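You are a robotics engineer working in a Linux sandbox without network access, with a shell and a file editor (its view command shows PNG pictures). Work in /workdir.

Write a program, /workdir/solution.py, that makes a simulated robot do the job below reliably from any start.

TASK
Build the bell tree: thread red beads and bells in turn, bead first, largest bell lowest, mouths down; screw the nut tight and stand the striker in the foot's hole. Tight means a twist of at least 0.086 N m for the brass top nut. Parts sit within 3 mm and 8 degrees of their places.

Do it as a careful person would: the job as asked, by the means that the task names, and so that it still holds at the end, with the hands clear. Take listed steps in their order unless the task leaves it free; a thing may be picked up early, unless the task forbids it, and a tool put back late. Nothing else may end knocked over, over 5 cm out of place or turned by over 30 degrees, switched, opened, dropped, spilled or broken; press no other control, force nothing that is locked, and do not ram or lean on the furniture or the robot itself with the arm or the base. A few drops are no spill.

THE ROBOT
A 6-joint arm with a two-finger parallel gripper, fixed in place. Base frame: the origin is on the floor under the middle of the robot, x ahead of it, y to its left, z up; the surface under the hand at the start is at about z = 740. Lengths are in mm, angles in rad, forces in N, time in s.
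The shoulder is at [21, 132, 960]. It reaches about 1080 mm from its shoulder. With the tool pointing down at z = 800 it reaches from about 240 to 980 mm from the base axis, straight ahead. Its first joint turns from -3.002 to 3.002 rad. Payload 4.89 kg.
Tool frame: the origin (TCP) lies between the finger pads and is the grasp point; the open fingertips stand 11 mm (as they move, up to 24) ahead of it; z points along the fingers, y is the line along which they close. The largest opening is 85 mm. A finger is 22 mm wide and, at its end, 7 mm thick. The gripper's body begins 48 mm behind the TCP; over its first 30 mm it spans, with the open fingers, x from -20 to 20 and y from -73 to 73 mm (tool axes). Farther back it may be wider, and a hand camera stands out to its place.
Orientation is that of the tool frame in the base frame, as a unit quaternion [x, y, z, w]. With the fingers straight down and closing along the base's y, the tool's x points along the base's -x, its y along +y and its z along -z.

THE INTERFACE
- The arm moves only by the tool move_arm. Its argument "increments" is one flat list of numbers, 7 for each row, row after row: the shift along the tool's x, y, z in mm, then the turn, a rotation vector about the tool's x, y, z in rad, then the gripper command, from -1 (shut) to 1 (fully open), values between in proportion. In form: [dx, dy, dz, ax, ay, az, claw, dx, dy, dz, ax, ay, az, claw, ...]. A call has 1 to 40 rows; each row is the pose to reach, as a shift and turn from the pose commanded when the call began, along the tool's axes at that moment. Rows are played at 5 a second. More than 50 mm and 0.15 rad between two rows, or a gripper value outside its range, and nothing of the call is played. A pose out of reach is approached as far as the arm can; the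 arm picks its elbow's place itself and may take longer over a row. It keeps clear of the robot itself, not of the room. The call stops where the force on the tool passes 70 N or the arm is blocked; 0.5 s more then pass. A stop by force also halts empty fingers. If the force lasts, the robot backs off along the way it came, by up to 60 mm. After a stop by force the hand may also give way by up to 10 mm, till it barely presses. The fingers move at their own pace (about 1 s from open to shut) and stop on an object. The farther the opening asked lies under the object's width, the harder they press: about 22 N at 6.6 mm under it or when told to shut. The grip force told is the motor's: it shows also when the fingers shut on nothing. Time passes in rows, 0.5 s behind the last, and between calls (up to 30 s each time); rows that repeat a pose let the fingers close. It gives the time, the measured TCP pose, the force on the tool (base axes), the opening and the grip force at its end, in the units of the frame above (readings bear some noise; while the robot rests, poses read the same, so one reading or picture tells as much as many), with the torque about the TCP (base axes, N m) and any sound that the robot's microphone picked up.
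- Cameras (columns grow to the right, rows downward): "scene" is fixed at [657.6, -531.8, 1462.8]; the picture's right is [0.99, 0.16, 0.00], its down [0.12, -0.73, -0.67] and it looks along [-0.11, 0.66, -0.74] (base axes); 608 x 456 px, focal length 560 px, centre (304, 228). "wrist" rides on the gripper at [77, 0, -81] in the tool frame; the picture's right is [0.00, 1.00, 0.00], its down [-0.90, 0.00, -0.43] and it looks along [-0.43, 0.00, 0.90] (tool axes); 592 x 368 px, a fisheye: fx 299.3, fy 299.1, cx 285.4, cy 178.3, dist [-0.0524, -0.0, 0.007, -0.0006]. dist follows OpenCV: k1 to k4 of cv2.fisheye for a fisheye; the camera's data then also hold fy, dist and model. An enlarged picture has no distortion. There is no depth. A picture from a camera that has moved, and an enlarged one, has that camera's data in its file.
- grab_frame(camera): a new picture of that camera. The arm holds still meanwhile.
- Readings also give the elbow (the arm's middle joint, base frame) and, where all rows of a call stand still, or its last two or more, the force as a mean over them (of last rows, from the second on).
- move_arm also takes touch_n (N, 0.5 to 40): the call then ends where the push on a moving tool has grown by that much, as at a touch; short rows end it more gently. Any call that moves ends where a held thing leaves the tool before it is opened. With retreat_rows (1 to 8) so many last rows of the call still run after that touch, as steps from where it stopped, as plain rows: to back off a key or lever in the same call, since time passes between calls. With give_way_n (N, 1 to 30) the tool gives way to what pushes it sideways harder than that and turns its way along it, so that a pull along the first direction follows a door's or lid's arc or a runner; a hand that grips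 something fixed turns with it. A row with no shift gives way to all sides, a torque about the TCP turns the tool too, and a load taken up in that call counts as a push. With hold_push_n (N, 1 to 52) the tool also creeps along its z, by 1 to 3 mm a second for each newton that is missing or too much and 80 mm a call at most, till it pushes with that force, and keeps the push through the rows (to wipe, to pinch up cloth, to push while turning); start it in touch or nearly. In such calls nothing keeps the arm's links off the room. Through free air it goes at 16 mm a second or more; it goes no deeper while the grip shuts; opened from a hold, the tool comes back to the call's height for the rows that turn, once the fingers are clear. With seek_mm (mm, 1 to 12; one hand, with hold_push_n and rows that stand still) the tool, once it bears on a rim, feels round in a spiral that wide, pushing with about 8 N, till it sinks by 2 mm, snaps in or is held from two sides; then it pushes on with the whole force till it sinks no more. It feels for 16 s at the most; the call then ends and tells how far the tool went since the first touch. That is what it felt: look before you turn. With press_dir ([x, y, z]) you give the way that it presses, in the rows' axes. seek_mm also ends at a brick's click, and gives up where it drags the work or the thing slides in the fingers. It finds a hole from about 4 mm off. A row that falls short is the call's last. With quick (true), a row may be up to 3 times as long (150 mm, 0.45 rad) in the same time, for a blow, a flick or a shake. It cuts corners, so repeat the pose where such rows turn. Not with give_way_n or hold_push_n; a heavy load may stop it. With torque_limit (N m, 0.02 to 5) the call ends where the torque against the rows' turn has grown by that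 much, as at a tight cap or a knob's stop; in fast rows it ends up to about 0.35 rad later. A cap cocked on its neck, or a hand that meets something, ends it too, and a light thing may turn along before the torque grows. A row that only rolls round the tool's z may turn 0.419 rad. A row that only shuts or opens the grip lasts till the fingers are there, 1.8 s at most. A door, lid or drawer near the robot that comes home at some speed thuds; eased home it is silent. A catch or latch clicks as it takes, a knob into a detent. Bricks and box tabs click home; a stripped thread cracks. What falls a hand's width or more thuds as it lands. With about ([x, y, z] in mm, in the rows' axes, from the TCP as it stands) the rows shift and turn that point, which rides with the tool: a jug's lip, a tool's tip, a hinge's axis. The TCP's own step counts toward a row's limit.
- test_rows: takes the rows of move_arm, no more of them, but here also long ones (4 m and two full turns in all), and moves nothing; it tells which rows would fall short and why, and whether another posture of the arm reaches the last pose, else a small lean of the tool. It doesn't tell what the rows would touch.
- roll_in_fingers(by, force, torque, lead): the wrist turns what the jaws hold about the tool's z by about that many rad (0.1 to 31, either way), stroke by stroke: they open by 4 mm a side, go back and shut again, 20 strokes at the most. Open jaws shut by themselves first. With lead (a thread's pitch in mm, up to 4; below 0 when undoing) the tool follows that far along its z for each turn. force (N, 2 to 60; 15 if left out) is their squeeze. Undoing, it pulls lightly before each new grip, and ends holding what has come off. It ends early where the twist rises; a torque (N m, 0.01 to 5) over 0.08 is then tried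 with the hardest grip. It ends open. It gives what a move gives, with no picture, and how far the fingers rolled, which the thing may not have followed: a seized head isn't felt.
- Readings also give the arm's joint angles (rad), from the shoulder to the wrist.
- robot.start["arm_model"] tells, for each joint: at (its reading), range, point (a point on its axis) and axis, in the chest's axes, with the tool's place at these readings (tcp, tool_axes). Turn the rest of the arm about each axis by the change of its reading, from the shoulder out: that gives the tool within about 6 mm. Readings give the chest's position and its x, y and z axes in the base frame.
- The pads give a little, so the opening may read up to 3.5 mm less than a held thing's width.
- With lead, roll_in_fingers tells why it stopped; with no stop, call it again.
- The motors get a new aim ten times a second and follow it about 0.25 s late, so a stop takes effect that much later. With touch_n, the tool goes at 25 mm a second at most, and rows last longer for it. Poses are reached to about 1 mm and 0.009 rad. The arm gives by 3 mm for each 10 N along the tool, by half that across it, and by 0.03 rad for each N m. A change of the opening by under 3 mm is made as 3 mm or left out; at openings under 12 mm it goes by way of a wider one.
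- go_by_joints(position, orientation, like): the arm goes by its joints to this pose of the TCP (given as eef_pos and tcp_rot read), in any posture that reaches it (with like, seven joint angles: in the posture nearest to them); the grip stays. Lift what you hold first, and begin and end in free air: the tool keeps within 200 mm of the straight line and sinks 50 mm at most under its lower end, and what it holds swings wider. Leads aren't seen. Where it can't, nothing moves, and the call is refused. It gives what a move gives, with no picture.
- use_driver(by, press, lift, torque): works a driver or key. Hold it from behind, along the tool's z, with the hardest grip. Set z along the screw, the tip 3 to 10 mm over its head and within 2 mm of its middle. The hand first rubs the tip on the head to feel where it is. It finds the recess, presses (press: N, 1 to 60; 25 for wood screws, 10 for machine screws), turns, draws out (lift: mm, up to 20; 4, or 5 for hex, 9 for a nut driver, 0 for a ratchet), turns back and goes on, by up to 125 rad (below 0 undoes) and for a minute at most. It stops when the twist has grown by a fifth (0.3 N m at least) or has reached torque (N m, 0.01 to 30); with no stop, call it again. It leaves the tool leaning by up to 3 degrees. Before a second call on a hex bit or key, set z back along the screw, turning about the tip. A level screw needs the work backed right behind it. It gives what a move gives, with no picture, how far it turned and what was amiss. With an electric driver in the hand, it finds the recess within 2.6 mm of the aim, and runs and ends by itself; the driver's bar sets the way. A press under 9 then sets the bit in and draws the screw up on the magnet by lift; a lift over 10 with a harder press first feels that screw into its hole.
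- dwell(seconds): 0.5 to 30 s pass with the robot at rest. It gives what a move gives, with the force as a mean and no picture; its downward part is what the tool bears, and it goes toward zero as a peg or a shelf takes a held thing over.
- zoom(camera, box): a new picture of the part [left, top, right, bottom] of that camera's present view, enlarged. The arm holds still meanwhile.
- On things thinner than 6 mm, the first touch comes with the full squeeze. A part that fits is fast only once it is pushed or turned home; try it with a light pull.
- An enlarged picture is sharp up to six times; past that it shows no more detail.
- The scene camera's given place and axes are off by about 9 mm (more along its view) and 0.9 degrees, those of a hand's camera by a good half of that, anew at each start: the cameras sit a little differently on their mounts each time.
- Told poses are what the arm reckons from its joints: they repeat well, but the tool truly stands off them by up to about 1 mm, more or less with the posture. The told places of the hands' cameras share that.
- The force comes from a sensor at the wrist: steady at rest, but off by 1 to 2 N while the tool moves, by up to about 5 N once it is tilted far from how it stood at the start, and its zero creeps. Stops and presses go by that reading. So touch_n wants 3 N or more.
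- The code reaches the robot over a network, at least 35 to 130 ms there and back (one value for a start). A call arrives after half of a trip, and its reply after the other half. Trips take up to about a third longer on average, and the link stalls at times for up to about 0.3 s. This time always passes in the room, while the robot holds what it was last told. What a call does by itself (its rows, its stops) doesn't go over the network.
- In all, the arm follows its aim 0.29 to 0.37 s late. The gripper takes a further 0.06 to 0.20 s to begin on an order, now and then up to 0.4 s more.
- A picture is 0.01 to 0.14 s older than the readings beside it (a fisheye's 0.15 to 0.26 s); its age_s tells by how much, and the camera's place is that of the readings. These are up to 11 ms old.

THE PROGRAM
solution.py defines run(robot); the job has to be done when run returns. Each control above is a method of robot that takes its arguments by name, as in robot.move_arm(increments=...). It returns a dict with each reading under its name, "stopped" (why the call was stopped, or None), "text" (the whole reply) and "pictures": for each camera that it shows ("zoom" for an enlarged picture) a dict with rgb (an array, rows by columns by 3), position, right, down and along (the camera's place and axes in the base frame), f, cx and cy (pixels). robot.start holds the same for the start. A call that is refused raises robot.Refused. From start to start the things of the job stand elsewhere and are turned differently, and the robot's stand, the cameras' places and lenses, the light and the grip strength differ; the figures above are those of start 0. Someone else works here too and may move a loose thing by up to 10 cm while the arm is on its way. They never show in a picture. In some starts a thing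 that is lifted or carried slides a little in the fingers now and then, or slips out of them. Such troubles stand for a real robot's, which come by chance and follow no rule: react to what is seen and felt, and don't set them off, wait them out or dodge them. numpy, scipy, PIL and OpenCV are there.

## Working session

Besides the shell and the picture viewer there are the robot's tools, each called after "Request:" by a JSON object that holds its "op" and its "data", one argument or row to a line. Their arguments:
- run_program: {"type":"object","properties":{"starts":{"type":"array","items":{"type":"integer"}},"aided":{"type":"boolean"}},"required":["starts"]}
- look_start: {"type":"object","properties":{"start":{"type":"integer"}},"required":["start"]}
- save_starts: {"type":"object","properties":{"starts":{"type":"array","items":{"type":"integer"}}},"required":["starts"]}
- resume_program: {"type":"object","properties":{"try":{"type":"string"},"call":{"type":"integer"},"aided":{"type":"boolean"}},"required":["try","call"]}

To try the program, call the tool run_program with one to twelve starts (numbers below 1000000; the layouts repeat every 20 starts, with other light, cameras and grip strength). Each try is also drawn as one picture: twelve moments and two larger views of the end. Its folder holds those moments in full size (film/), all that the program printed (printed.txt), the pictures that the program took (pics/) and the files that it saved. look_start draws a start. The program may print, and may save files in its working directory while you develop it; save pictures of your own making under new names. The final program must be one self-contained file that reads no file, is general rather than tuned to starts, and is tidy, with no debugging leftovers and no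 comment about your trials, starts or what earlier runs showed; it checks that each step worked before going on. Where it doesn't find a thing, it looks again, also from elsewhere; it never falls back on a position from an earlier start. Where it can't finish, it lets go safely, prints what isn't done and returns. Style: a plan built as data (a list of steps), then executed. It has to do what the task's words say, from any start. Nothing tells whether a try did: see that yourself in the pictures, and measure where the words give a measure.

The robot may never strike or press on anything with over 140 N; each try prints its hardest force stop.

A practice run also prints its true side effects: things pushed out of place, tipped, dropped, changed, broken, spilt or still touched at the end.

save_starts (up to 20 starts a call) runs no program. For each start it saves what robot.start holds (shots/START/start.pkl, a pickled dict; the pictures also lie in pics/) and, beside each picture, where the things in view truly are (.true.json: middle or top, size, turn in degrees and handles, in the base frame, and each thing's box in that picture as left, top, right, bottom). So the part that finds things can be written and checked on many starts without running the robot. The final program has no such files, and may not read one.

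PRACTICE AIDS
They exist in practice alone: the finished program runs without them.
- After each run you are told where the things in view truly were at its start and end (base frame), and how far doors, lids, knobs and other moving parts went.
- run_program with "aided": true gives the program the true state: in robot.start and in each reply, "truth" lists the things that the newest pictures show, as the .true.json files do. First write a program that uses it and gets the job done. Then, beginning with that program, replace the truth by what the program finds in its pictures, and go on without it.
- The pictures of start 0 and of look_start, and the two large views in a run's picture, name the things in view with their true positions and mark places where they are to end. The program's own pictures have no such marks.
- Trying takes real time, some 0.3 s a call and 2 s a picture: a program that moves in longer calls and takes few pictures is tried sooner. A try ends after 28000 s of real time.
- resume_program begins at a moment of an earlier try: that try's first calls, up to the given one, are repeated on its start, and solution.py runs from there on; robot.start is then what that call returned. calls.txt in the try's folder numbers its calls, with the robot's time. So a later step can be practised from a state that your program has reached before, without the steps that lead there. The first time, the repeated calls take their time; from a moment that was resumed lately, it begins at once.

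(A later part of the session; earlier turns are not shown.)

```bash
cd /workdir && cat src/a_head.py src/y_res.py mkres.py mk.sh final.sh lint.py ed.py
```

```text
"""Build the bell tree: thread beads and bells, screw on the nut, stand the striker in the foot.

Lengths are in mm, angles in rad, forces in N; places are in the robot's base frame.
"""
from contextlib import suppress
from dataclasses import dataclass, field, replace
from functools import cached_property, partial
from itertools import product

import cv2
import numpy as np
from scipy.optimize import least_squares
from scipy.spatial.transform import Rotation

UP = np.array([0.0, 0.0, 1.0])
LEVEL = np.eye(3)[:2]  # the two horizontal directions
DIRECTIONS = np.array([(np.cos(a), np.sin(a)) for a in np.linspace(0, 2 * np.pi, 48, endpoint=False)])

# ---------------------------------------------------------------- the kit

TABLE_Z = 740.0  # a first guess; the height is measured at the stand
BOARD_HEIGHT = 18.0
BOARD_MARGIN = 68.0  # a board reaches at most this far beyond the parts on it
FOOT_RADIUS, FOOT_HEIGHT = 66.0, 26.0
ROD_RADIUS, ROD_LENGTH = 3.0, 171.0
THREAD_LENGTH, THREAD_PITCH = 10.0, 1.0
STACK_PITCH = 26.8  # what a bead and a bell add to the stack
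HOLE_OFFSET, HOLE_DEPTH = 50.0, 20.0  # the striker's hole in the foot
NUT_TORQUE = 0.13  # N m; half as much again as counts as tight


@dataclass(frozen=True)
class Kind:
    """A turned part. Its profile lists (radius, height) from its lower end up."""
    name: str
    colour: str
    profile: tuple
    grip_width: float
    grip_height: float = 0.0  # where a long part is taken
    sunk: float = 0.0         # how deep it stands in its board
    tolerance: float = 0.42   # the mean error of a fit that leaves no doubt

    @property
    def radius(self):
        return max(r for r, _ in self.profile)

    @property
    def height(self):
        return max(z for _, z in self.profile)


def bell(name, diameter):
    r = diameter / 2
    profile = ((r + 0.4, 0), (r - 2.6, 11.7), (1.08 * r - 5.3, 13.3), (7.4, 19.3), (6, 20))
    return Kind(name + " bell", "brass", profile, diameter - 1.7)


BEAD = Kind("bead", "red", ((6.5, 0), (8.1, 1.7), (9, 5), (9, 15), (8.1, 18.3), (6.5, 20)), 18)
BELLS = [bell("largest", 58), bell("large", 52.8), bell("broad", 47.6),
         bell("narrow", 42.4), bell("little", 37.2), bell("smallest", 32)]
NUT = Kind("nut", "brass", ((9.6, 0), (9.6, 11.9), (6.1, 14.5), (3.5, 17), (0.1, 18)), 19)
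STRIKER = Kind("striker", "wood", ((3.5, 0), (9, 77), (9, 92), (7, 96)), 18, grip_height=86, sunk=15, tolerance=1.0)
STRIKER_HOLDS = [replace(STRIKER, grip_width=width, grip_height=height)  # by the top of its head, or by its shaft
                 for width, height in ((18, 98), (7, 57), (7, 43), (7, 29), (7, 15), (7, 1))]
ROD_TIP = Kind("rod tip", "brass", ((3, -10), (3, -1.1), (1.9, 0)), 6)
STRIKER_TIP = Kind("striker's tip", "wood", ((3.5, -10), (3.5, -1), (2.5, 0)), 7)
STRIKER_HEAD = Kind("striker's head", "wood", ((9, -19), (9, -4), (7, 0)), 18)
HOLE_RING = Kind("hole", "brass", ((8.2, 0), (8.2, 0.3)), 16)
KINDS = [BEAD, *BELLS, NUT, STRIKER]


@dataclass(eq=False)
class Part:
    """A part: the middle of its lower end, its axis, and the outlines that it was fitted to, with their mean error."""
    kind: Kind
    base: np.ndarray
    axis: np.ndarray = field(default_factory=UP.copy)
    seen: tuple = ()
    misfit: float = 0.0

    @property
    def middle(self):
        return self.base + self.axis * self.kind.height / 2

    @property
    def tumbled(self):
        return self.axis[2] < 0.99

    @property
    def reversed(self):
        return Part(self.kind, self.base + self.axis * self.kind.height, -self.axis, self.seen, self.misfit)

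    @property
    def bottom(self):
        return self.surface()[:, 2].min()

    def surface(self, margin=0.0):
        """Points on the rings that span what can be seen of the part."""
        side = unit(np.cross(self.axis, [1, 0, 0] if abs(self.axis[0]) < 0.9 else [0, 1, 0]))
        ring = DIRECTIONS @ [side, np.cross(self.axis, side)]
        hidden = 0 if self.tumbled else self.kind.sunk
        return np.vstack([self.base + max(z, hidden) * self.axis + (r + margin) * ring for r, z in self.kind.profile])


def standing(kind, place, z):
    """A part that stands upright on a surface at the height z."""
    return Part(kind, level(place, z - kind.sunk))


def unit(v):
    return np.asarray(v, float) / np.linalg.norm(v)


def heading(yaw):
    return np.array([np.cos(yaw), np.sin(yaw), 0.0])


def bearing(direction):
    return float(np.arctan2(direction[1], direction[0]))


def level(point, z):
    return np.array([point[0], point[1], z], float)


def gap(a, b):
    """Horizontal distance."""
    return float(np.hypot(a[0] - b[0], a[1] - b[1]))


def circle(centre, radius, count=16):
    return np.array([centre + radius * heading(a) for a in np.linspace(0, 2 * np.pi, count, endpoint=False)])



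# ---- development: go on from a moment of an earlier try
_RES = []
_RES.append(([689.96, 96.05, 765.38], [6.4291, 1.0032, -2.618, -0.0041, 0.007, 0.0026], [[719.0, 345.0], [804.0, 251.0]], [[695.0, -38.0], [719.0, 345.0], [692.0, -103.0], [804.0, 251.0], [690.0, -168.0], [628.0, 258.0], [630.0, -35.0], [807.0, 341.0], [627.0, -100.0], [631.0, 348.0], [625.0, -165.0], [716.0, 255.0]], "eJyctgVUHcu2NbxxCYHgEDS468bd3d3dnY07BNfgwYM7BHcI7hBg4+7B3SUfOefce98b743vl9VjVPeqmnNpVXcHQCevwAD+Et8kqmg4kIuDo6OZaZJ8NLSLmYdLkqYxBADgwk3MxMCEaGZmbuDoAOIm1mFnYWNgpiMGAhk46YiZmZjZGDj0EF1MHA2cHd6wOvRvaKa3dWYGJro/zL8GPUQTB3sXIxMXA3MHZxOzNxjTf1+2c7Azs3f5n/PuVqYultzEnGwMrIjmVvYWZs7/ssDEwIxo7WBl70JsZG9hawb62zUzO/MfJjMn6z9WmBnYuf7EycDJ+VdQbBxvt7+BeohmtsYO7m9EZlbOP1h6tr8YrBycf0VsaQZyIX7L2crFysH+H/P/WOViZ/oPxMjjL+86/8qYiQn4d/R0/1Tjj/6vxT+T/8nxbVZPLykawiVJAvCPRMP9U+okvSQqCcHP4WNvMi4hKG7+l0gIxnWkvUm6WTTcP0X/C9ilaCw3fVH6LCFw/redfxv894NZ9Pv/1oW/eP8D9V/gsH935f8RB/NXl5IkBNVUWP9INNJ/bVWShEBL2l8hRyP914b9HXZfRuG2yt2khMCgbZRIciDsf+wLPNFCIkm16ksIvOIkurRb+0sIPJD83DUUivg36831Xy38u1RGgn8Tf2D8Y0EwOfyfCJH/ezP/dv1PVP/xKBj7r4z+S2f/YP/A/11XAW72rSN8Efr/FOAva/+a/R/1N/vfy/cvnJlZNLyjlYmLq/ObL9+kt2I6W4Fckv4cSPh/xxuNZe9q5+jJYGDi4GzGYOdq62Jl5Oxs5JkUjWTgbPbWVZCLs6uJS1LiG/8vZFI0nL3p35DEJBlASJIIhHFSWJJyEpUMhAxUSJIlSTSMqYuno9kfCqQ5Z1JE+N+rUNEQvEny8vLSv9/kr0EG4JJkHCGCM/5nI5IF/l1kgLjgX9uROF4w6W05GsbZysLSJcnykyXZH2+WFP/VF8MbGzNa+hAaaNT1N/tcYLC1OQb2XLzrLza0qYO7/f+FbL3mFBm7cyzAaJ8P0Q5jLMA1128HDFgW+Nu1ka2DvcX/hf0vtBGLGhNNKavAP9b+dg1h/rZvnev/OmTRkCYeb5rT3F+pvWmeb5q51N97F9L8j+Zc87cGbfqnSf/TJ/TfPol/HGfz0oHL/kkXEOB5QMEMX+HzTwwif/uGsXMwNbN9a5W5FcjSzNPsrXlGFmYGoLcTM/zPiYFytjD+n26kcXMg/ui00ZCuzP+1dT7/W+uE/6B/L/zeAHyQFpcSB0C8vdUh3i7A72WAyJv23wQS8s8IBfkmUFDQ0FBQf0ZYGGhomLdnGDgYGNg/Ag0DBwcHC/fn8Y+Rf7hvLChYaCho2P/P8vsHABUewhFSEQoCFQCJCgGFCvG7D0D0FifM36b/dWwgIKGgYWDh4BEQ370BGj4AICGgoCChoWDeInxb9X1bB0CjwqB9YhaCRVcygiNxwmAJjM+FJxWu6cZUnjonYzV2DkJAxMLGwf1ITkFJRU0DZGPn4OTiFhEVE5eQlJJWUVVT19DU0jYxNTO3sLSyBrm4url7eHp9Dg4JDQuPiExITEpOSf2alp6XX1BYVFxSWlZbV9/Q2NTc0trT29c/MDg0PDI9A56dm19YXNrc2t7Z3dv/dXB4cXl1fXN7d//w+CcvCADUvwv+v+b1VgQIyLfqQ8P9yQsC0v0PABUa5hMzLJqQEpyREzoJSyA8hnB8bk03Aimr8jmmsfMUIhYZcJP84k9qf2X2/y6xoP9fmf07sf/ktQRAgoJ4ax4UKkAA8AqRvJB53mdRLfv4moQ4DHv75cOYFJHHhsvkfbp2ZdDQi95vQJCW31hjDjo/qcGz/UVVhsfr+3uZEu3hjZ479KV+961C15TVz3Te5rGzpFcE0GXqUvTutAPHxXvNUUTHVE9U9nfXvCt+n2bCSFZzptTKxclMX5YdnU+lOI/h8Of3T7RWHg4s70hfVibcYcI/jKgW40kY7NlINnR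utTIu8SqFz8aa9NrbomZeE+nTsi97pVOAJTKKQsiiCwKwyWd/wg7ag5Zh0y2BjWHZNhqvHmmoBeuJIRKkn48GmIerlmTk5NT0EiS+GrSfj4jEDAqwk+0gB6O+es37YCbHlyVqs2RKb21wcgldwdI2B8YHTvq1z8qViq/KkVcNehaPIkrXfgV3qvGursTH7epiFiwIU+uItDYyxK9IVqiRqQm0PcP6ddDGN9JEUiVTJit9HsVRT3SCEDKWkH3l/dkey68x7jzi4B6eCXRmp3Ab4npUU9AASeCMCl0BqWnNxZbRzFmO7jRvcR6VO1NalIux8fLQNPdU2iV1qbiGiHNkr48mO9gs3uFXpcs6NdOnBJJCIxs46KKDvS4Ujxeo6it8Q54g9L/+BlhF4cZvwU7+WIoyy3yfPxaMJu5nNLxhuhP6670dfDF26TU+l2uMgLWPiA8bn4OcA+udk7XQetyjueDZz3lfQstT35Wd6tKI6sMLbW3rpb7DKMxv/JpwycaOHTXzmMuwD65c2nKEUoWe85F3da28d0gDxr1OSF53xTaHZmalK1ZWGOwcCTjp76KsVBOkIEKPkSwWXutn1GGvwaVbWlV+k9BIpPQ8NW5wZAEsECeB/RTJgbR88D70hbtbGT7MffGh7pFMTrEFRH7+0trDhzxWxuFgk3lXPpBKJBrd9stsRfXMjnJlnHTTME5i1a+azZK0azl51SvZkYnSjtABeeboV4yZ6V65et2ZPIualk/a9Pl7MQY4xI6s2azjamkptTET9PvtYMbOccR4rBtZblOa2A4v8/DLYqdRCVDh+Wl2zaFGirdppKgyZu82cayYbPKNmFbzL63zY9RljzJaiWhASkytFgrXatw826halYqXu/QgeA7bnJbd0030p9D32oBIlNLfgKP5HNp1lUaaC/CVDeMHf+vDecczfuURNa3wpR0LV8ttj5WJkwPw0bERU78TWUbaQkwhCozgJM6RiHqkYLWJgmJHSH03CS0wI3lTXffY9lzwdi8/ZWJXT3PrrHpXE6dZlVUQtOcmsJ8jvXoanZndyPvU855WrlQfeIIWMQRJmsxJSToPJ1CIrmONYO0Nc1pJHxdKZmPAIEViqC45MTN86tegW+udMCNFaGSEeZrvCnLlolDW+g3weEaGF1BmVU/crcksODEOyeol333Njmn1tBulhqIMgngGpRd/4/DW7CrRaejYrXdWcNrzDdQWokXj2MfFOemnFSXHaqBZOUo8+Kj7eTTe3gEqfGBLxPApm7N8RzmlJ8mNqZ3P7byjfztwRyfBSK53z2SCr4W/fsUOI4SNPE+0qWnd3kZHPbptTGx2zFqIlgJ+afEWt0wxUoNcjnMRTQy3NQFHGUMtZUuwMG6VD246K0H0qaJ/zkyH9UOq88gFy8SHBOdiqKt+1LsmDMOVZQsFb3iwra1FoPA4GgnW5Xk3E4uX4oOuLeEluGHTF43n3Y5mPnk0Yw5H7j5gx4VrXAUkvdNAzaqgZCXC+ynQ0x2qQ/zDE9hyNiKyrm1ldKqKwNjbY0UcaduLuZuSlLK4Q63ghrrJgTS/ue2ji8oDMe6qoKpQE++lU04xG6OobHb6sdPMKn1Wx1wN8FKbPADZJI6og35gurhkn+tIqs1WWbkxxABxQTeldY7hzJ5/ns6+O6op9QolyTATcXGcDycxoeOOT2Hztobry+oqtWtjAwunWC8r8ugvG2qppR9LZmGticpz10+Lq2mnduYfOpkUH1aw+CbekyXoWFJie6ecFNXNnLHBE8ht+7b0TcMQc/G6HUX6XScP7amQGqBZLcntnsYQRNE9hkPikihqmDiCJnFKow3YRuptBSSaZyqAARQRRc3t7mRiQWpQqJMO+je640OpLg3M9hRPkpkHdwrGm0GhaBgj1/tXbDZqO6DhxqroNNH4w4+80yujPH2ycrQ18cvEmegTgCXL3Z9NVjys+bMruuu/UCFIBy4ln95ZWA6g2N9rE2YX0p8tTM7K/WT6YbsfLzasN9S8gCLszyAnq6ygRCXEpzDqf09deZZxbrNJnvg95R1KeNgJawS5Ep5v6AZNQFcb8YlJSq9PFyPMBWsqDS/v4XtlyWdNjS8A5wSfjbwBcaHfAM4KF/n90SZTqdsAkliSiV7Ag2GAu8Uz9dJjZu2cO12vh7bUhy9TpUu5AZSf345t6dxjFnBJmS24R3KJM4oCH6t7wFfwN4Aiit98qkOqKLLpknuomTnzfT8ZF+n5JLAg4YbL/CEleix7U+rqK2QeQWlgylAeh/WAsrOCyT7KEmiDIuxJ7JkN7IPt2MoXFgW84dCHvDAvt5xwWX4Z0sPN/9THSgKfA/EDxnThDA1iPaB/FE7/7ufx6IVzD1ihWOUheg5YqSM86/oeTnem2iXGRKIzYVl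l6gZPvCl7bYudlsxZ/AcLp6EQNCQKbOceeogkNX1cXfA2JzV9WlY9LO4DrKM7VL82oyMUsWnmThD7lJMtwx4gOlsD2iJ+LaQMBwEfsmz8ChKXv57NyZrTZ2FTkYnL6UDsp1Z26rnJpkQkP8ez7HlTz28AHEW26zqm/tCXFevUnrWltTWqdJ2IXWeEd/jMIzs0dVnNYuafFBgY0ZEoCCb0BFi5Z/PFM2xfW/1w76F6/OHaITYVQl5hGlrrzv0/X981TW+BGT8e7glfts/I0GbCJmgVJogvYQo5YyoJlzyPYkaWRlbs0y9eYZZN1J9OSjZaGauxSLRI4Rp+pc1ROdPVAHczeNSCpyOuiM7IhPsAzVA5B+N88czB9tJ3NI122CPwnDChHr8BvKpPU+YJVr9M11e4JbKmcQMBrBxD334D+BsKTAgdSNx/bt3gSgzvpn6qaRX/AQedTduYLj4l/WujAabXJwQnP+XB75b1WbyNFGSG1yFdGPpOdI9SgziIXxGFN3G+kiJJqTB+/sDU82vyzzpk5PUk7+tHjfc6bI7ONqKuTMNkNeG5SWZetfhU+k7d11WeziBr0YfsULAyVQLHFXRtWTzdV8qrSek0itmhSNMEA2YUSCRzheQfZ+DfgByv1JG0AswGYwmaoo1jgoyYQBRip9gcbW1WrQmGjx9SvuQLfNVmASiKT6MUSRRfV9Ktxve83OVasxs1U8u1CZKhZNw8pqdp5YEJquKqBAwb414/8n1BfVqHsKaJVTxfs4WDgsI7x6vi11ubnZEmPDg5/w142rY4ltv+DehXePo+lvdIPzTjMzKA3hQ/wBw3yPZLSYr0uGgrsXOPMvbsg1UKOyqdCnuNz7qV4AbLcbeyuFP0PtxSUxxrxMium4BUY5MOh4zrMlu9AQ/TJOfRo9NNJVc9ulytt8xvwP2XI5yxhIrv5XC4I2G4XLe/AYj4KiaKGsyuUWEtHqQpqqgPMZfbme74XrO0lN8o3XTBVfIhm2n6kNpycu0ZQh+/uLPcPAeWqCeu2J8ZVzYkpUuEUT4pH6PpMGcmA8IEXnzUKhHsLuM9/MwUUCRuI3DR3GgiVUO5MBjdjYYpDyUcPJ2KlkSsLDBgbrjiMhmqEL+k8ZYMyMNdlsnftWBpgHMtsJYHWE6EzUZgEiE6uvtlm77TjzczwnQ22ZAlDHyXfxKCgi6ZBM1nupZ6Y2O7uTR+KLlotZNCesckmlmy9I5o/lsVd8zlL5fpMPbBSo95jYaZaTwuLfWekQU57ybavVJomP2Vz/caJNoZUlKEKhvszVJV5qqmjTb5ZCIOxOjr5+WpNKYFy+Ab74zFvHrvkgxnmi1VQUn82OJK9qoqZSXZUJtSi+8BfYuotiyg6P0EoUdE6fl3QJB2QcWFATOI5iXzAf4gs4vgpUabnBTX0tkPvcnbG++KB3KqhivZY/iku5L8GzV7JWjGqMkmBjPXNpc2SQyHcVJR6FG1vEVX2e6X+QJNL0bCOEKKOMBW/algdm1ShRqYFcvaS812FlnNiG5ISx1TOYHwLkABbh1Dehgycq+Vxx9rqUL7LAdY8SlKEpFU1247wfs3wCtcWn3euczAZNLVRoqx8ttXYbgFUwpy+sCGWuahm716uUFjcmopbDbY2plrnGwcLQvPaS3U2A0CSc5HJxlfyMeVwVo9kWPs1soxIcILP3Gomkl8tfXVGnY73ZVp23AbB6Aua+LVh3saHbCX94zd+lBSQRPXGUYv5PpAvoulWU9sIeiFa1xVx3nFQa6J+x3bug3eeJOPiLE9jxDOpMFEKq1saMFe1Si6NX2e0G2zGu98nWk0K1FHNs+V9DgfHKVdE+vx0pFyZyPD1LIYKZRXQhND8yvh88dis+bkmRYbGfUo7QSC6F1GM3WLoYP1Zxp34cg6tgat/a/ypJDsWvqYyF3UALfto3FlO2sN+tk4rguIdpsuFCvQl3K6Ipk8hcc+0gBxL1Nlpe/pid7ZhXYgjI96O1srpzFITvkMm034KNZ0ST+XZBO7nd/5Ym3tKVGpNiZN1G5KyqJnZt8432WNzSZyVEz9BtS4yEmMsVJb5UWab8SlRd7tHymVuUG3ZY4cHvFWcprsjbq9WvCGcg5AnMXPlTEpeaf9WnSQTplY2r3BS9GJCt8hkczBWY6Fx3n7tmWmeyPPg7NxyVtlmqGjMPMc+mprGBtyOOGa9JMqsneKVn+yNRQnIa13fBVHYGXWWwvjOlLQN4wmBWVzhEoa90USDvFWlLB+DzHDFTinibX5vuPekot5kNGnTxgpON3PH1BLpT4sTtfLS+iF3BPmjagcdWh/yBFjQ3Y6zSzayJPBtZzN9WIlzhG+1BE3VH1PRd+j74N4LnYdqW5634HvWB//jSZv4M5x55TrQV4V9SiWqtRPh90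jbYxR8tnB5ifsXnSFNJf50w+L7Jz9yJ47iRE5bW1UnRB6uhhiYxRSN3n/3q59Oe8lzQHppYTl71E+CbRmzqgSglJ3hWQztQtzaLbzDdniyoEp7EjC+VTbpFwFFVtWlBQNJpQskInfWUh3cKWvMl1JiubjJ1nSMhmOWcKXafLtWaxfZqFw2CPINbWg2xq/RRuZ+KD/dPYGCSfZGecVZE0OxN1TKxw/OBFcE9VLhOVZGbbp0DNuMWRBo0+SyIdPLR3SU2ihoeM76jCRMFV93/aWXvbLIB8olVgc3fElVIpSv5V9jjxm8lzNliCK2zUQ94X6flwO2eb4430GnMqpJQAOmklvlbnZFF1q1Roqso55x87YUeMbseLx14LpD1nFzjFlcKPZvwHSVjWrOT/dn9HRb51a7u02dCZjXqljTC4E+ithOX1Yjcgr+9APXonQsempnEt+A2w8KouUPwRiKLEMiU6UX+C+8qmXH+fX8vuz9A2AdnWIyj6MmUFLJoZv/VDjNb0ZGtw0YAAn1OyUUtxwbDFM9YRsIcGeBMkrFPk+es9x1Li14uT2nsR5xEfw5O+EEtSslZbbI9/V0M2Idxc4sC3m7OApjAkeJc4XKkeZTqwi6TRFbLuaKT9NkL77HPvNP/umQkt12xOfbXlFCj+CuM+JX2lQlDC01Up7X5RucVivVBlxGK/txo2Tk6+DZ96AJaI9K6VnqYImYCTfn5SVXe0750F6Wr3oyvIMKP97rIRdEItGDuMoL5HPbdXHeQ1y/uNfeeohhWa2MEIN0jd8lzbQWQ3A5JSKGTSp5G6z+ElFzufBm+uC62vW6dtj6ZBgn4F8GlkbSlC2U5zXeDe75U68H7un8Egf0+X8mMoX5uvnhzKlJDNz0WpfxDQH5nz4krbIwGwmFMqbMp8Bpygv7IKYFKCqAY/1rnsNDhQbgt7K6sCRyWHcAo+Kh4BlBLafaDYsWJ0a0V751ZS+aeG5ZfV1mKhfr759UoNkBsuv++0P1Gr2JowTxax6uWO0a8x/exlHKDaMspN73gczrjrDuTOMdotAel79wrcAS0x7RrrxHQvL+dUHoQGe62ebYhk9VO82gtloZs2Dpnk0e1Y57MdGW6QAD2AlxbCO7j6QXo50hs2Ae92mYkN8dMLP/u09LFdPzecz4VolBZ7CZzJV1MMOaOFF+g3Irk/wWUqcb6nc4tptnvOhLRSdpHPuv40K5npwXICLj/2a2zj3ea8hipATnL/kcvS+4nwZlZ0oFk7tDshgk1KQ8XO4BozqokdD2wgp18XAJ7h/VTY34NP69WNVIeqcS/gnXBt4U/QICM4VZ1h/bpLVEDNvUrFqgg91FWaQWD0cZDcDcuq1bmjyLEbeJcuUt2ozUjv9DlSI5YR+F7hDvwEkeVK1Wwkr1zjPIshpIAd3mw/pTNlWyZNIK4aQ/tw7Cfbi16fZFYlqreBnITPbeZWQlN8ARfeM8SFNo0MIQ26k7IZUOpIY3cQ6nijvcYq1MSGTErLLQcL5FOwhMtehQZ/0MOxLaqnCYhUJyVmStppWyT1V52b6TzuEQpwTVG42SgapxjinPw/s8Fq5K4fhnRaQspN09GBoxfBTutyD49Lotychcr7jHl2PO7yr4wJpdmxqmsX2SCR6F5wKBsZqbkMTFfOVmR4HZ92unH7qeGdf2il8kasYlhe78qpKD+dKbg76DVgqaSIyUUj0hDVWPH3AATX7Ws8utaTraWVsWG74gnRbQsV4XFfIwttPlrrmIsQKgNW/3Ai526Im440TXezgITR3CNMIe4/kkU97kloKnBRH8azuAluocWgQcHFefbbSRQtSS0Ukau3Ex2T3P5ERdTg6YrvL+vLZiKdb71LLlFZvwSe8E8FXJqWjgjdVCfJGmcekXdMQd6/JdXBF7DVhWBSNsov/pNDR4GUxw1X0FURoUDnEUG3YbMxRvw78TAqN7/qodsVGgJCYHP9rST5n39LGFQgR7fA0SAoT641+r8bDV4+WaNIuZ1dEs9DtypjsSgKHCtHjZRipkJYrTd+WQs9Ah0mfZ5nPKlYfAQ99s813iLVbv1QjLLvkEXS8U3RvnM6xOMzgZy95zKxGzR69ldWAP4kxvyZcEWmquPlRYS55tXvtrCar/KDrQmVhSBAGaMqDEwS7x7k9D3WTq/WtVXLN9bI+qjKN3EwsPktQJQGW+Wwoj/+qlULJWd88pkRH4N1R4of4sHoPvcgdghFPTN3JMtj02KLC2q8+jJtH6rF2jZd2eOBg29Lnx5uCnbNDssJRUPT3CL9FXjThDz3tBM2jSJ/jCt8fyuUNr5rLgN0E9c/he8QBPEnnTivuZW42wmQPyVF3cVydkQOwUBMBUB9+9DL6215I8Su3oPkVmRfam9Y0pWuRxSjvindTAmJ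zKlUyOuLZHWkL84WqKus4kpELC8b6d2Sr7ocm5L2++EtnzY6zKQjzcOG9or1n2XkIFiv4+s1jgrVRZFBBJB1zp8p0vmPHzqPMxMw0oJyvbx8QGB1Kacl/vY2zijxMevXuFZHRMqWrTqNX9OX1wY+1Z2wL+7IW+CLCk0nw7ZIJL3GYAFlNYyyOlHP39uOpH7UCFKR7iEuy/I4qntPZge7ICAe/urWBp/j6Cb/JgE/NR9QGt2yhm6LjeDS9Dw+yoQZ0w18qJFdWDF1/3OxFFZI7o+0kL9In/yCfkPnQR/z1+iBdnro2u+LXVpqeM2fEpPLOB57tSza0aW1kxz1xu8XLAka0+i+t56jOqk+PKq3Wg7x5ucXCTM2onCztDmOU8UNH/TwupDnJWqQ8OtNAO2+x2Wt657FDP4ILrET34iNtl9p6f+u6bPZIj6iBkdEWglC1z0g7HzwrqUcKqYuxrKSL65Knnpt9QPd8W3EB62g+QhsoqEt6FW6pjByhruVRnzC8qpImeuZuiQnmbSOLaQgiOV1MOnBQ2nvmYykiE1aefAgpcNIRJS+mYTFrEcgSuqZb438Gr0jgO3o+/jz+qaW/Fbqg< truncated 123631 characters >wxpYYjVyouGWo7VxaA3ELfopMsP/Jyda7mnPZDqcx4Hbn+XrkRxFntGnPLdsRJPazNFIAx6GlKUrKaM3EfuEO0B3MOl6dN3nWdbv8LAVvNQvXdiNhRl/wjRzgG3WONKEJnlY5XZ/KV9rxSr0HOupEk4bFIbIrNHeA1feGs/tLqyGhT39ApTMQR01rv4yuNSa/rUvP5gkmL/B81SyIo/6gf2De0PhOSClc3jqPjQ+REOzSvUgRvVYBM4DocJTknzVvk02P2WpFtPAFaeTAkiwzYvWGIY7lTcBEtaD4lxUXqoWnAJ/VUqvkUVXLLZxvqa0zGW2zzQra7a8hUy5eRnPnkGJDqanMVIzwpHS3H/2YP55x9u0JbTWj7p/MUu17+EliegVJfpWMfzO6p0oYzFHpXc7mkYUY89jVwLWnDXkVTDzXaymWaYCynXGm1dGxpMlTsNJMS6Rw2i82P29+yyiRlFAuXyUpfZ6RLLNAUQq7loShlFDfv0qQusP4NkXGy/C282TeVtfF2emj51Wz/PICPu6mFKZQv2TtU6XEYbaJ9zDk4/OgM/ihYC5Tjver4IsjjXxvHUsK8bTlt9JPNeo7ZysRbg5NcBLPNlGV2mmv4TaVhVM69XqEoPp4r/PxwJr/m3Dix0gQd14bz2sSsS72tLTmBpmCq1G6+8OkBsaWwEZJXVHo9HzvYkVcnp0Lv2n6ccMvDCEQS5vIYjIyrPCZd/LnYouyGG+4oRNnmyc520dz8DEZcwY7dEQcKcbqD9VDdL6Eco2yCw6smiv3zT4nlQ7J1f2xOqmys9Iw4Qmi2vHfDruWr8vlMW5wkXTM937MXBp/5umlx4j8qT8EjagasHu5fYL8fYPa3pScMr2+A2BUt9u4xDTtu6HgZ/q+nk7qAdndbKOINYPXDDxagFAV3LMuDbF5RuSnd+jFn5i0+kl2TFGQ9kwL7V33U8jPE/DW5JY1b0VR43tvDuYTaXQ1EZeRwhcN6E5zhtsjwY+wvmmdtcQA+pDLHxsV0qQ8bVX6Sjom7oTtT5BzceRQIxzhjC1LecLDqw8jn0idHZ+c9dk1sTHgJnG7jBTxYrC9YU6AvJUbMW8DMd0BdDQkoTM4fC2LH825Np/w1jG+X4MwiP00bF4yzurPiqXn7NIhHQxjJsSHv/W/sWuiqklfj1YKMyFMAbA5UkdYYnkWFxWHkbcSidQKQZk4sU3TmhyJVRhX995Wl6xzUcqR8HebQ31sqkFZH2b1uEcSeMPxTHKPTOSg2HjCuTPXEdNyBfoZOATniYH1r05X/WdMyufo1BWXja0fa95TGiUyDoxmAHNxsL6jqBqyWL6nH1i5de8hrzHmivjlDNfuewn7c5if43oapxLkIJQdio07drGeba9+Lli/JXjQMACF1kHoeO1VLVjCDuNmVH4MGDd+2/zY0ArBiHg4gIGJoceRY8NUKcyeG2ZC9kCC6pNxL+1azNKmTdh+koYbBCRWiBhPRKpE7x3GkA+MCqq65Vwm2ZPPpVneb+yz3P3WrLtQdkFH3b4CrNSTKux+t1ugO6wWZ5WAjCQvxQL3w6F+15EQmTyrvdeVLoSOFA/J+XsKwuLD9gKmjxujeRb6EtIIHtVwkcUfYOjZjYUMM1WqtiwWMRgErQ4HDfQ4tsEl9bV/ZBRKM8Tu0w1jg1/ogrtqjDNeLklObJgsRxXVY8ULufHAhZ6q7Od4dzCm56YvDWk6RinTPrPDiq8TeuVpmw32d1skaphB1o9rbW0DRWUcsDQubKK8dfp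w/H3c9RgO6bxkjG7qQuy/Epw9Q9NVXatOF9W0oYLz6RuZCKV4vLzD1TQMPXucNjMIj+RH64b0PhC6KlXtERHpvxuSJnSYcX01fssjpbMeQoZG9tL+PkFYhYnvq96XXDPFX1D8CD9xn0/vtAa3czBCcWQBmBTnnrvcjzVr14bsnbfFWd2d3BDn9E6uIqeMiMrf34+IrKWurAkN3GYJfOHvMbap45n5VsjaeDdUBSYfZg0NLCVWB2kU4ZXj8BeJk25a4if3nV251i5xWva5hfvTP9mwLC3z0ZD30xJMGWTLui4tmoK909wA9xbGam9zE/PNOotLX2ylVxawLWxnost+eH474BNgJJF+x83rpk7jqqlv9So+d/6GR0nG2qiduzmZKqOutYcCiC81zZdCXFPCxcUHqhbk3+R5OOzmRC6vc8FGCgsFsr46PXCTNx5a93FQIIa2JsTcTy5kyWEV4xD7GXZSFk8bLJ/etOf+tJuvB/XMGZiifFaH++UMt3/NsDDNG2uFv5WB6pJXi6+oXNXV0UKjkZK5f4tUFeMHDqZMcz8mhziXEbSaocIf3rWvto9waOXS1Z/VauS7V47aAvt17A5lXJeL95lgwz2Wgda4rK7qT39f2/H+wV5pMylcfYeymQ7OqS5pYlh1xNP+cPu0CWceVUwWIpow3yU5XTvxfpciY0MLH5nF3wO90+04z5Vw8Gw7/me9yh+xxb5kfS0fj5p6/KqcJwl0poQh+ilba4uR+vvODxCDrEcsMp9kwG4R+jk8vySOdNK5vx+EuBAV0yzgzXz+bkfoQaNN5O5PPNou4lbfpLVL5mhVC/DArBcPqhNzfjVOrAJVq5n2mV/mrGOIsVnQzwk42eP6ottI0Le50fRWFUtzywB+bg5U64jCvLbf7dVOz9iDeqc63gFkDtECotfkxKo3te12baA1m+6AfL8j1TMjuP74Z8mKzqCS5QXf6B5B470Zr3LJ7Be9FVtGRpxm2H46HxAGXV1Tg7S3Rd0GWh3m4kUo1SPI0JZYe4XulFUw1WPeHktuMnR2CdJU1duvydG2Yxgj48EvS+qfu2ocZnR5j0XSD/t/PpvpdX6/Wgo47ujPJ2dJefvFmnnrSXwTFnJXWZmVfQ9B7UPOq/oYh2ZM4/irUANRycdAVnRyyNFwz9GPiGVjW6odCxRlqgN3kgz9w0SKKIK+r23BuyDBAx1v4QT/4G+UPxzUnUl/gaAFGcuXYtZNrVFbo5dL1g2fmtweqcS3piPd0mFALJJOnDhU1VqJJYIf9j6W3oe78ALe6ggr6Bg4TDzhKqFLS2+Ugq9vFT6a2D9hAT61b7qnqz/Qn4yHde9pnknm7UUlc8UBDFrUIOPrO7pUFochKUIkcWWZiPhSF/tKT2I4yNvOM4hDnpjVdRfbvZSvE/aANzJrnKlFZQ+KY/Jq3DIljwJazXUuiaLene4GU00QCI/jI91kCyOtxaCSTJMtV8AE+0QJ1JtGHzB4qWLFl0va/5TCznYg5XUse6YTSWtCHWsk+A7Aywy0o95XKW/w5CapB3n98YuZCSBUHRvScAfoIY4zvM0mKlobewUiLE5cHv01PBqupmVg6UQrDhKgnFgOLBHHka43fdJDjZCPUz7wz4Ldl0io33ZZsFz9ln+EgxzrdXmlp8f+7EgjjiNJcZoBP+uktCOvy+lLpZMQVtgbIlkOitnMdYZAXgPqmDIdR98PXLDhixgobw7m8UONdhf7w1QnetSsfGN9hZ0ENlykvWw5KLGrU2+ffziDNQdQJs6aGk9kn0Y/E7FokWjazUQSyIWUnK/0tDswbwmfn+sMAcQscqCoby3waDZcfQdwsGbUE5TKI2B4BTXJtEiHh8npYpKzH/ufX+lq6po3rjlJ9yb0tn0tZziS2WS2KXHM6y/m9HmjLJJUHmJ9uPD0xU1eiB1TdAjFtdC7pu8NlbRi10H5Bj0lt6QuWMbGjtP7j7BCZynrCvXwK8BTTTTL3hfoRZ6etSKqcX3D0UhV+Hf22KAPvnDFSSmNtX3osNHRaFvx92VbiaW07PyW+iyFXm4m+QriauP42Y7BAIlEAY8fZtNIT7tOLNUtwVLYwGPCY7izTDpZ4DdbUu9pBQxZijNOvhxnrKtUNZPicfuqF5/DsclkWCzUx5Nrlyv8U59d4YhkPCkIK3guSD3UqEO+QehtvuOmCGXY23OV6O8RANgtczYdvSxCJt23C34SoPjpdZdhZpxT5SnQBfg40bS+NZq7TxQjtJM7iOeDkL0KlcpONJTbsL7oVzF+lOA5B68IJxHu6eotQmb0Azo9RivJfU8TqNJlMiS/OQzp8/fqs3ccP3g7TjMMrspnk3/0IG9lrMmQ/p0hsWqxIKaYSSzrCIrrIl0McGnTLmz3Q5hndzF31TtMXc7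1e5bKG+WTjv04aC3UsYSvvqv2OXlDKDE/mxSRx2CZd2OE7bqOH8zgsUJhRX4apaTsgVyRFfRcN18oxdEiMZ/O2VUcJ/7WKhiRW3U9qPYxxej+73HHzzs3Ts92w4v+ZGxTu23WrLksGQ/5yU+R1xCUrCORnFfcYD+mIErVuKXtH9TDNhiLqeReRCyXOFe+9TydgeZ+hyylIgaNqdhccLTYtb3w1rST0MA3i42eWtKwLy4czNvUyONyZT7FKdhEcaviaDmzGSSlajFS5gShjkzIng76lCcg6mb8wYw7qXVPOgDel2KXL8mWT9YJlNGiSwvvCcfDqXbxL1UGs65ADzPmvjNO6nTEvt0W/9mPvNTmgri+9qm159xms4J5PYG/7fPOuPTuVXXJ2DQ18uQ3+t7gdmB7a22hkxOu1yxUuBhN5WlfYRA7g1yIE6TDZM17uvfYnizWfnBH6xfN0r1mSb0N3AsO8dEQWhNpZedL+rPmyp1bukkvJ5+XMxUNIKIdCc/zd2eIEPdHjQhEJMEwbx3p47IydY0iB5W0MjWIN9dXIHri5jPI8YHHWTd6aBnYIOoNwv9MQtji0xVCMDBS1hi/MRwiBIuhEsVisWbqpFedcDioWyR/fOK1iHKjaCusnIBTdzcT1uVfLVEkmf8gVngZn107kt2WMh7PzybulAKynGYEHCrCvMzslVKUkCBWC82Mxdc5zqdlPogwaVzjxw+OnYbd2X4mL6RBa4TWz1l/vblwCv349fiEmSQRJ/jE/RyH/URyLAKOHWiE+rmeFBb8IFBiarQASRzzhTVabQL4pL5Qxvp5E2lYyqMothQb57jkWql7DtkUMYlMRBtfWdS1UiDnD0pCOsXazdXouoKJjoprr3iusVFes5GeD7j7kL0S0d0BntPCktmc8tKbI2WYyqwjJhu86jcdIqvlSaMl2Zb036Hjl9RrXCoECheo37f5j9uOOwDgDmB9B4iCYwQL3o62Y58IRNIKHya6SImiOH2hAU2NnzIcnqU+94PqJOtEz1dlumYIzrNWRPPDlbsv0v2PXVObt62p/T3zv5KHCNwCRRtFvUsJVZyqWBYnG0JE5Dq3f1XXv2qRiuah7zlabojb53nKGian3TF/K/WtbGI8inuhwYHG2spLvnIzBweKY7qpiyBTlya4lEtgYHkx2bBxnfgkNY8I8h7n+GOK9xzQc0xu8sBUvb2m7WadL2FoQKRdR2sUO0jsvMIr2c4E/ryMN654Lql2RLuXu3bYuQ+X8e3GrNR3cNUPxfMwEkvIPRdhjaGE/TvAt0KEHoFQKlCfJsK80CQuLtiadcML50iIfWqc1ruZvts/y9Dslc+lWJMFrRQRddBjriGSNEM26eydEI/2Gpy+n+0LkmcKaD7UozuAptEYudxaZz76MiCc1kC4jfcmww7GoredC4zaCH0sMw4YfWqaZd3ASEeNdADuHiGAunGN23MfFhR4A7QCs2sEXfHPgNO0xxYNEpVF2UKGS657XezuJcCEZsxi7mAG8P6wdYjMypHpCpqzLHgIBFg5M0Xbld5kI1f2RdfwpkyplklEM1r0ust7WuumbRLXwSRsS9PJyg6U07kFCc45MaxXQiV7YpacvmW33z6c62350eQ9gZYMM8xfE3JiRBMOUT98mpx4U37yHc6PYOBUWySNcdebbbIn86Z6QQfgJlJWb3V/ejHe+RLp7n7v42CnMdkbSBGb+TUvxNo8U9xlGr8SK5JtFgM8ptamHrTr9eA+f0VcQXgBGrIsvn2Sb/pxchqPtZjCyD0UezFAyxC7ZPYOUC/QM1dR4hJ1ub9B+W1K/ZyRrL390xuKVvf8inR1HYXrg4LNmy3UcUMZDiV3kuAWRJ3RTvJl//dsRutjTTy6mISuwMq8baZIv2S1Hc/GZo3Uz24VVZXrCdCtRwn331/xpYLBWG6k1Ki5prceOxD/3XhjMxh7Ilj7QeOugRyQFEh/CzLeyovpPczHtV1+EW8eC6N+8f6AY2o5O6eJZ8mKirYjtELL7zUQ8quvm6V5ADhtFSLRthRp7TFc1su7jm2l7UPdueDj0YdR8iV/+lBKYhJ3M0exS/TNR2soGAcz3m2w10ZTvJy8yCpp7+oWV/nI+nDtfM88AIXzQtnJ5Yt04Iv2mf3YHLFUpalpA0MrrjtA3oRpzkM6Ikna6/OYJ4zfSYbnLulb3kUS5OHcAe53oznfhcR+eRg8Yajz+bVd5dzg6iHdILUplwBfRKa/UfL562FMe071x5QTOG4mi9Ixn01ERjy4ve3V4OGrVF5+hBHgRXrUq6mj6lI7joLFX4eHtm6mDz+T3QHwziOqhci/iNCGqxJemlx5kC6C1SceJaq8GREUp8HJMdvF+6iU1TvsNMaHtjzyMTqKanWq9g0/Vm9prlO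OrMotVhnJfkvxgAWGSc26329Mf2liOFRI+zxmMlOwcXviHkf3gLrosyzNF8lwzctZQbt6kyauZjPVcAaTmvL2sH4N5w/lWcsd+w5PQT2aDlQtaml5DFZJfTIE033VqwGZSZJVmgbW9e6FZISo+lLAL++86dwvz4c0015Gn1zdAbA0bxDXIFT2mhq84/v309uJo9tsv9JrqYbmDsoz+52FqNSwmf3i9K14S3YaIhn9DiamvNV0/Jxd5wA/Z5bpyKyrll8FivIX9uTh8cnn/WY827RKpwyL8ZmxRp45T1UTXln7doyKXdtxKb9XVvVg/IVnkaJFb6GMcX+CqhqZ6K+lxuFO7zl+nERxDUa7rWZkXfsgqzHRnBDHVPVbAVRRVW4MdWj11bweRmzHKSvGV09wzjbbUOxWvD+8n+OanGddJgkFPxtEr6zfsJ/N6h2dZjS5FNouINKGhduW2uLx8IcJktJ6VB5WFEa9oCvXW9p866OBW5VETKaV51SweUjkW94bTJjLL8W0fgeg8IWu5g67rbk8NLY7YLrZsTJmCjyrmh/PFy5rjrDhYg2ojmp3XFn43iV4cQna50E1jSU5P5qVCvAq69N4r9qY7Nb/3LLS4ojaoDqSAb/Sdi/AOfP3O6d80yrUl6gKT9C9ZVZAPKtqPUKC02Xpcxq8Y7bF6Q/Ym2FpZgttFaDKmfj98SuB1e1rytR+Qzq7y5D+pIgWgQS+dzpP0eVreR88s3fW+gQdi1fIRyRQvMxXevcD4wS/EfUd9UvaJ02BIleOtAXmStbtd8/uAEeILbRd1Qq4lD8S5aGYCnbw4aB7eeKXYRaC2EZSj/IMVqZbckk3SKzFFkmPff4MqkaH9C045bWvmT60/cI+juCBntFuRwl/RNDhTSW3iK9ZJ/Rpx4c7hGvmsE4Z5pJsGhbYFpXGiXpb0JwVPKYBUotLf6oo8HlvkM5RF1lPD32CC2d+khrqJ7XdRH7RUE+bxI01VfSa1EzKlzo9lFcJcxyl1nDKUphXwrY+xuTLsXYL5y9HutCjeTpoeUmsnTT6ZDgQUyyyuDQCkh8PxM4rS7vcvZWgKXHNqP7EkNUS01rRMOSXpkykcFOCgFAXpQNTtAx960xgP1AsbgNcI7ZhVVFIiPzI7E/+6/PzvT2PYRKli4yrWwKtKyHWWZK5a3F080ejHD8q9r7Je0t4F88LEz9tTy23WCbP+tfTWKwFUHffEjgdkWL71KCFUS/PLJQsLiPjuT/nSeR43kP4selOCFBQnoCdZq+pmNYU5RWn7gA2oNgmgVbWJfRB132Ztz18YWNF2u7iiHLgzyHROnEGjVuC9DWxfWu42k2W1IsUdvm27V5OaswVDMeoEJnpO0BNCeXSCXHVSyOmelMiKbc7AAHBWlN3dYzuWfL8HaDLbzVXQD9VnQzvy8C598TQuNBbunjYCKwGg8dU2pCIwjCIaCFwMdPGMe7gK++kcoZCSrTYhtl209qLHFg+1Ce2maAw4sF+mkndfj+h3yjEmcv5lK5Fjy9Wk7ouCytcqlHDchojb4Z7zGyeVMXHmSXrO2CAgKyTMdfecbKV+zz9zaYmQ5mTuhXH8DZ+T95y7g8gz8kDYVAOHM0ruv+mpbEQXgfpWjIorp3cJrv2+XYyPKmr2gGZP4HBzH/1UeS5dkQJ0KIQ9ad+/JgQqOrL6PT4HvZ9siOlvpi95EeEVqytzbqMBeMWX/IDWhj99RZfaBIIfrJIrvIRYE4N6/+WxG5ykfGKLeZiotyZ1+fhSg/ujsfFjAnevGJjTC0sy6ToBcHnaGdwAH5kwayr3bP4WKc00p2pi2YgLy5TzAdo2sv8cv+U/YUPRkGtmMGHbmtvbcQKlBW9lY1v49pXI5nq9lRLfZFnHai8yMw6m6PDjqufWTJ7dRBew/1LFsyDAjn7pNTzA714j1/0zxLqtT+MaWGq6gEvNRmN31c8L62V8UsLWvUVZ2iXQF/YnkprHYfcEtw/eufy+vcnqN6+QNk12sWnYXTEDi9GN3XvOH6+AN4OtSYalQIx0x+NLFltAFpjB+5rlKfMaLvt0r8dEJWrR+PPnBz7PPg8TG++GujsSJwc5XYRdyNC6ngx6H4mLvlauGlpiyuVeg7yNfoaXRUzvDQelV2bsi72yEWcAFvdp9EXmTQmrK4mmYUYlqQhGaNdmYeQx7GmnD2pxcYdpDcj8hWGvt5sFdJQZYx4vM/8LCEGC3eYsOb6tj3Xw2gZMaQsxiTrq3JaHShsVqQ/WFIaZYak8w5aDln6rmI/2covNchASKIIVH4ryTqkcH3BpDElnDuVsXrRQoxb7Fp+DGFxpJQSEacBlaypWrSwZEqaOY1iPOCieZ4SgExScWtlV9+5ufk9KZMGBpkQ998ByNut1XxeiDSGkAidojS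6A/wWxGYQ5dTfpFVwwyTzDCoitJxoMITOpTxMuXo+gXfLXuf/hKV/aFuOPrmu4XVrUdvmeVjC4i7X/xI0yrNeOKVn0/JOZeQi4GzypuILzW33Sr1LD2hBYV2tYmE0c/W7rdnRSvgeYthE5qrHcHM6XFJaZOKA+sGeqipLglWKpK0zu37RrzgmVd5Ojce9fTn+OZ9aholVc3fGjilviu8AtiExIERIPzyOqYGjl6AbFC/zewzchrbWvH7R3NwwxexzBwBPVST01ClleNfErEYJbkDIlQpCec7oGUnziIlK+2FoOJ1hQ7n2VpAGAdGqcye+HCbNvRZPaxUR+aq9xwN9m/2OEzyKZEH3M7lVap9XyTzDpJGBR+ItEX19Umbk8VCcZj/5JL+VxZYdA2MuhYA+MW1cZP5uPt0LE/An0jzTLLw84vHM3Z1MnVysYI5pQWmc8ffMPdNM0jgh7T3eeV2jYBUIqD+K1mxalx8C+BsQ0BUPS5ghTj0EdEtDonQDn4KALoDO/LU9T397pTLPpxk5wuLvu5s728D+kPpDrQPnc+wJPqcvRPbvBezPGJfRdnu8GzAI6A78eUdL8uGf1n/F+WfxpxWUv9Islg0FQGSxt0hfvZGf/0vhl7NCmV9rFUSWjJgW/sV7EPb/jtaB66KYzBXzBiL79wL2O0tXFztnz3+ylFX/vyL/ewqy2qF/WWXNsa3/wP+ONhfP+o13kA7Kv8Vl/elHfuPrX3RIwdM/AOl48fc+Wfe8P2X+okM9/qJl1WX/9v43+lXMn1IQWfA/tG3znzK/i8Qy97Xz+KfG/1IaBHT0f7a5x6zMqgstBgEdZrJ6aiUe/3sR/9X73w/p/+/d/g/d/t/T/1j/UwZ8hJ3wqaX/L/rvB0g7t8j6T3oFPkj7P5nD4rE9HO2sYH9WGfsXYPGYnpauaX935++m/Ks7qvN/dScez9PFxdHU3Bf2rw79o/qfAf/7NED/2vd3Pv9jll5e/P8B14maIw=="))
def run(robot):
    import pickle, base64, zlib
    now = robot.dwell(seconds=0.5)
    foot, me, bells, spots, blob = min(_RES, key=lambda r: gap(r[0], now['eef_pos']) if len(_RES) == 1 else abs(pickle.loads(zlib.decompress(base64.b64decode(r[4])))['eef_pos'][0] - _KEY(now)))
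    st = pickle.loads(zlib.decompress(base64.b64decode(blob)))
    st['pictures']['wrist']['rgb'] = np.ascontiguousarray(cv2.imdecode(st['pictures']['wrist']['rgb'], 1)[..., ::-1])
    robot.start = st
    job = Job(robot); arm = job.arm
    arm.reading = now; arm.adopt_measured(); arm.opening = arm.width
    arm.mount_error = np.array(me)
    job.foot = np.array(foot); job.facing = bearing(job.foot); job.table_z = foot[2] - FOOT_HEIGHT
    for kind in [kind for bell in BELLS for kind in (BEAD, bell)]:
        job.stack.append(job.seat(kind))
    job.vacant = [level(p, job.table_z + 18) for p in bells]
    job.board_spots = [level(p, job.table_z + 18) for p in spots]
    here = arm.goal
    job.travel(level(job.foot, job.clear_z), opening=60)
    job.marks = speckles(job.look_at_stand(), job.foot, FOOT_RADIUS - 5), job.foot
    job.survey(here)
    print(carry_out(job, make_plan(job)[-2]))
import pickle, base64, numpy as np, sys, zlib, re
out='''

# ---- development: go on from a moment of an earlier try
_RES = []
'''
for run in sys.argv[1:]:
    c=pickle.load(open(f'runs/{run}/calls.pkl','rb'))
    st={k:v for k,v in c[0][2].items() if k!='truth'}; st['pictures']={'wrist':st['pictures']['wrist']}
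    blob=base64.b64encode(zlib.compress(pickle.dumps(st))).decode()
    line=[l for l in open(f'runs/{run}/dbg.txt') if l.startswith('calib')][-1]
    me=line[line.index('['):line.index(']')+1]; foot=[float(x) for x in line[line.rindex('[')+1:line.rindex(']')].split()]
    bells=[list(t['centre'][:2]) for t in c[0][2]['truth'] if 'large' in t['name']]
    spots=[list(t['centre'][:2]) for t in c[0][2]['truth'] if 'chime' in t['name'] or 'spacer' in t['name']]
    out+=f'_RES.append(({foot}, {me}, {np.array(bells).tolist()}, {np.array(spots).tolist()}, "{blob}"))\n'
out+='''def run(robot):
    import pickle, base64, zlib
    now = robot.dwell(seconds=0.5)
    foot, me, bells, spots, blob = min(_RES, key=lambda r: gap(r[0], now['eef_pos']) if len(_RES) == 1 else abs(pickle.loads(zlib.decompress(base64.b64decode(r[4])))['eef_pos'][0] - _KEY(now)))
    st = pickle.loads(zlib.decompress(base64.b64decode(blob)))
    st['pictures']['wrist']['rgb'] = np.ascontiguousarray(cv2.imdecode(st['pictures']['wrist']['rgb'], 1)[..., ::-1])
    robot.start = st
    job = Job(robot); arm = job.arm
    arm.reading = now; arm.adopt_measured(); arm.opening = arm.width
    arm.mount_error = np.array(me)
    job.foot = np.array(foot); job.facing = bearing(job.foot); job.table_z = foot[2] - FOOT_HEIGHT
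    for kind in [kind for bell in BELLS for kind in (BEAD, bell)]:
        job.stack.append(job.seat(kind))
    job.vacant = [level(p, job.table_z + 18) for p in bells]
    job.board_spots = [level(p, job.table_z + 18) for p in spots]
    here = arm.goal
    job.travel(level(job.foot, job.clear_z), opening=60)
    job.marks = speckles(job.look_at_stand(), job.foot, FOOT_RADIUS - 5), job.foot
    job.survey(here)
    print(carry_out(job, make_plan(job)[-2]))
'''
open('src/y_res.py','w').write(out)
#!/bin/bash
cd /workdir; cat src/a_head.py src/b_vision.py src/c_arm.py src/d_job.py $1 src/z_dev.py > solution.py; python3 -m py_compile solution.py
#!/bin/bash
cd /workdir; cat src/a_head.py src/b_vision.py src/c_arm.py src/d_job.py | grep -v 'DBG(' > solution.py; python3 -m py_compile solution.py && wc -l solution.py
import ast,re,collections
s=open('solution.py').read(); t=ast.parse(s)
words=collections.Counter(re.findall(r'[A-Za-z_]\w*',s))
defs=set()
for n in ast.walk(t):
    if isinstance(n,(ast.FunctionDef,ast.ClassDef)): defs.add(n.name)
    if isinstance(n,ast.Name) and isinstance(n.ctx,ast.Store): defs.add(n.id)
    if isinstance(n,ast.Attribute) and isinstance(n.ctx,ast.Store): defs.add(n.attr)
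    if isinstance(n,ast.alias): defs.add(n.asname or n.name)
print('once:',[d for d in defs if words[d]<2])
for f in ast.walk(t):
    if isinstance(f,ast.FunctionDef):
        st={n.id for n in ast.walk(f) if isinstance(n,ast.Name) and isinstance(n.ctx,ast.Store)}|{a.arg for a in f.args.args}
        ld={n.id for n in ast.walk(f) if isinstance(n,ast.Name) and isinstance(n.ctx,ast.Load)}
        if st-ld-{'_','self'}: print(f.name,st-ld-{'_','self'})
attrs_st={n.attr for n in ast.walk(t) if isinstance(n,ast.Attribute) and isinstance(n.ctx,ast.Store)}
attrs_ld={n.attr for n in ast.walk(t) if isinstance(n,ast.Attribute) and isinstance(n.ctx,ast.Load)}
print('attrs never read',attrs_st-attrs_ld)
print('long',[(i+1,len(l)) for i,l in enumerate(s.split('\n')) if len(l)>125])
def edit(f,*pairs):
    d=open(f).read()
    for a,b in pairs:
        assert d.count(a)==1,(d.count(a),a)
        d=d.replace(a,b)
    open(f,'w').write(d)
def between(f,a,b):
    d=open(f).read(); i=d.index(a); return d[i:d.index(b,i)]
```

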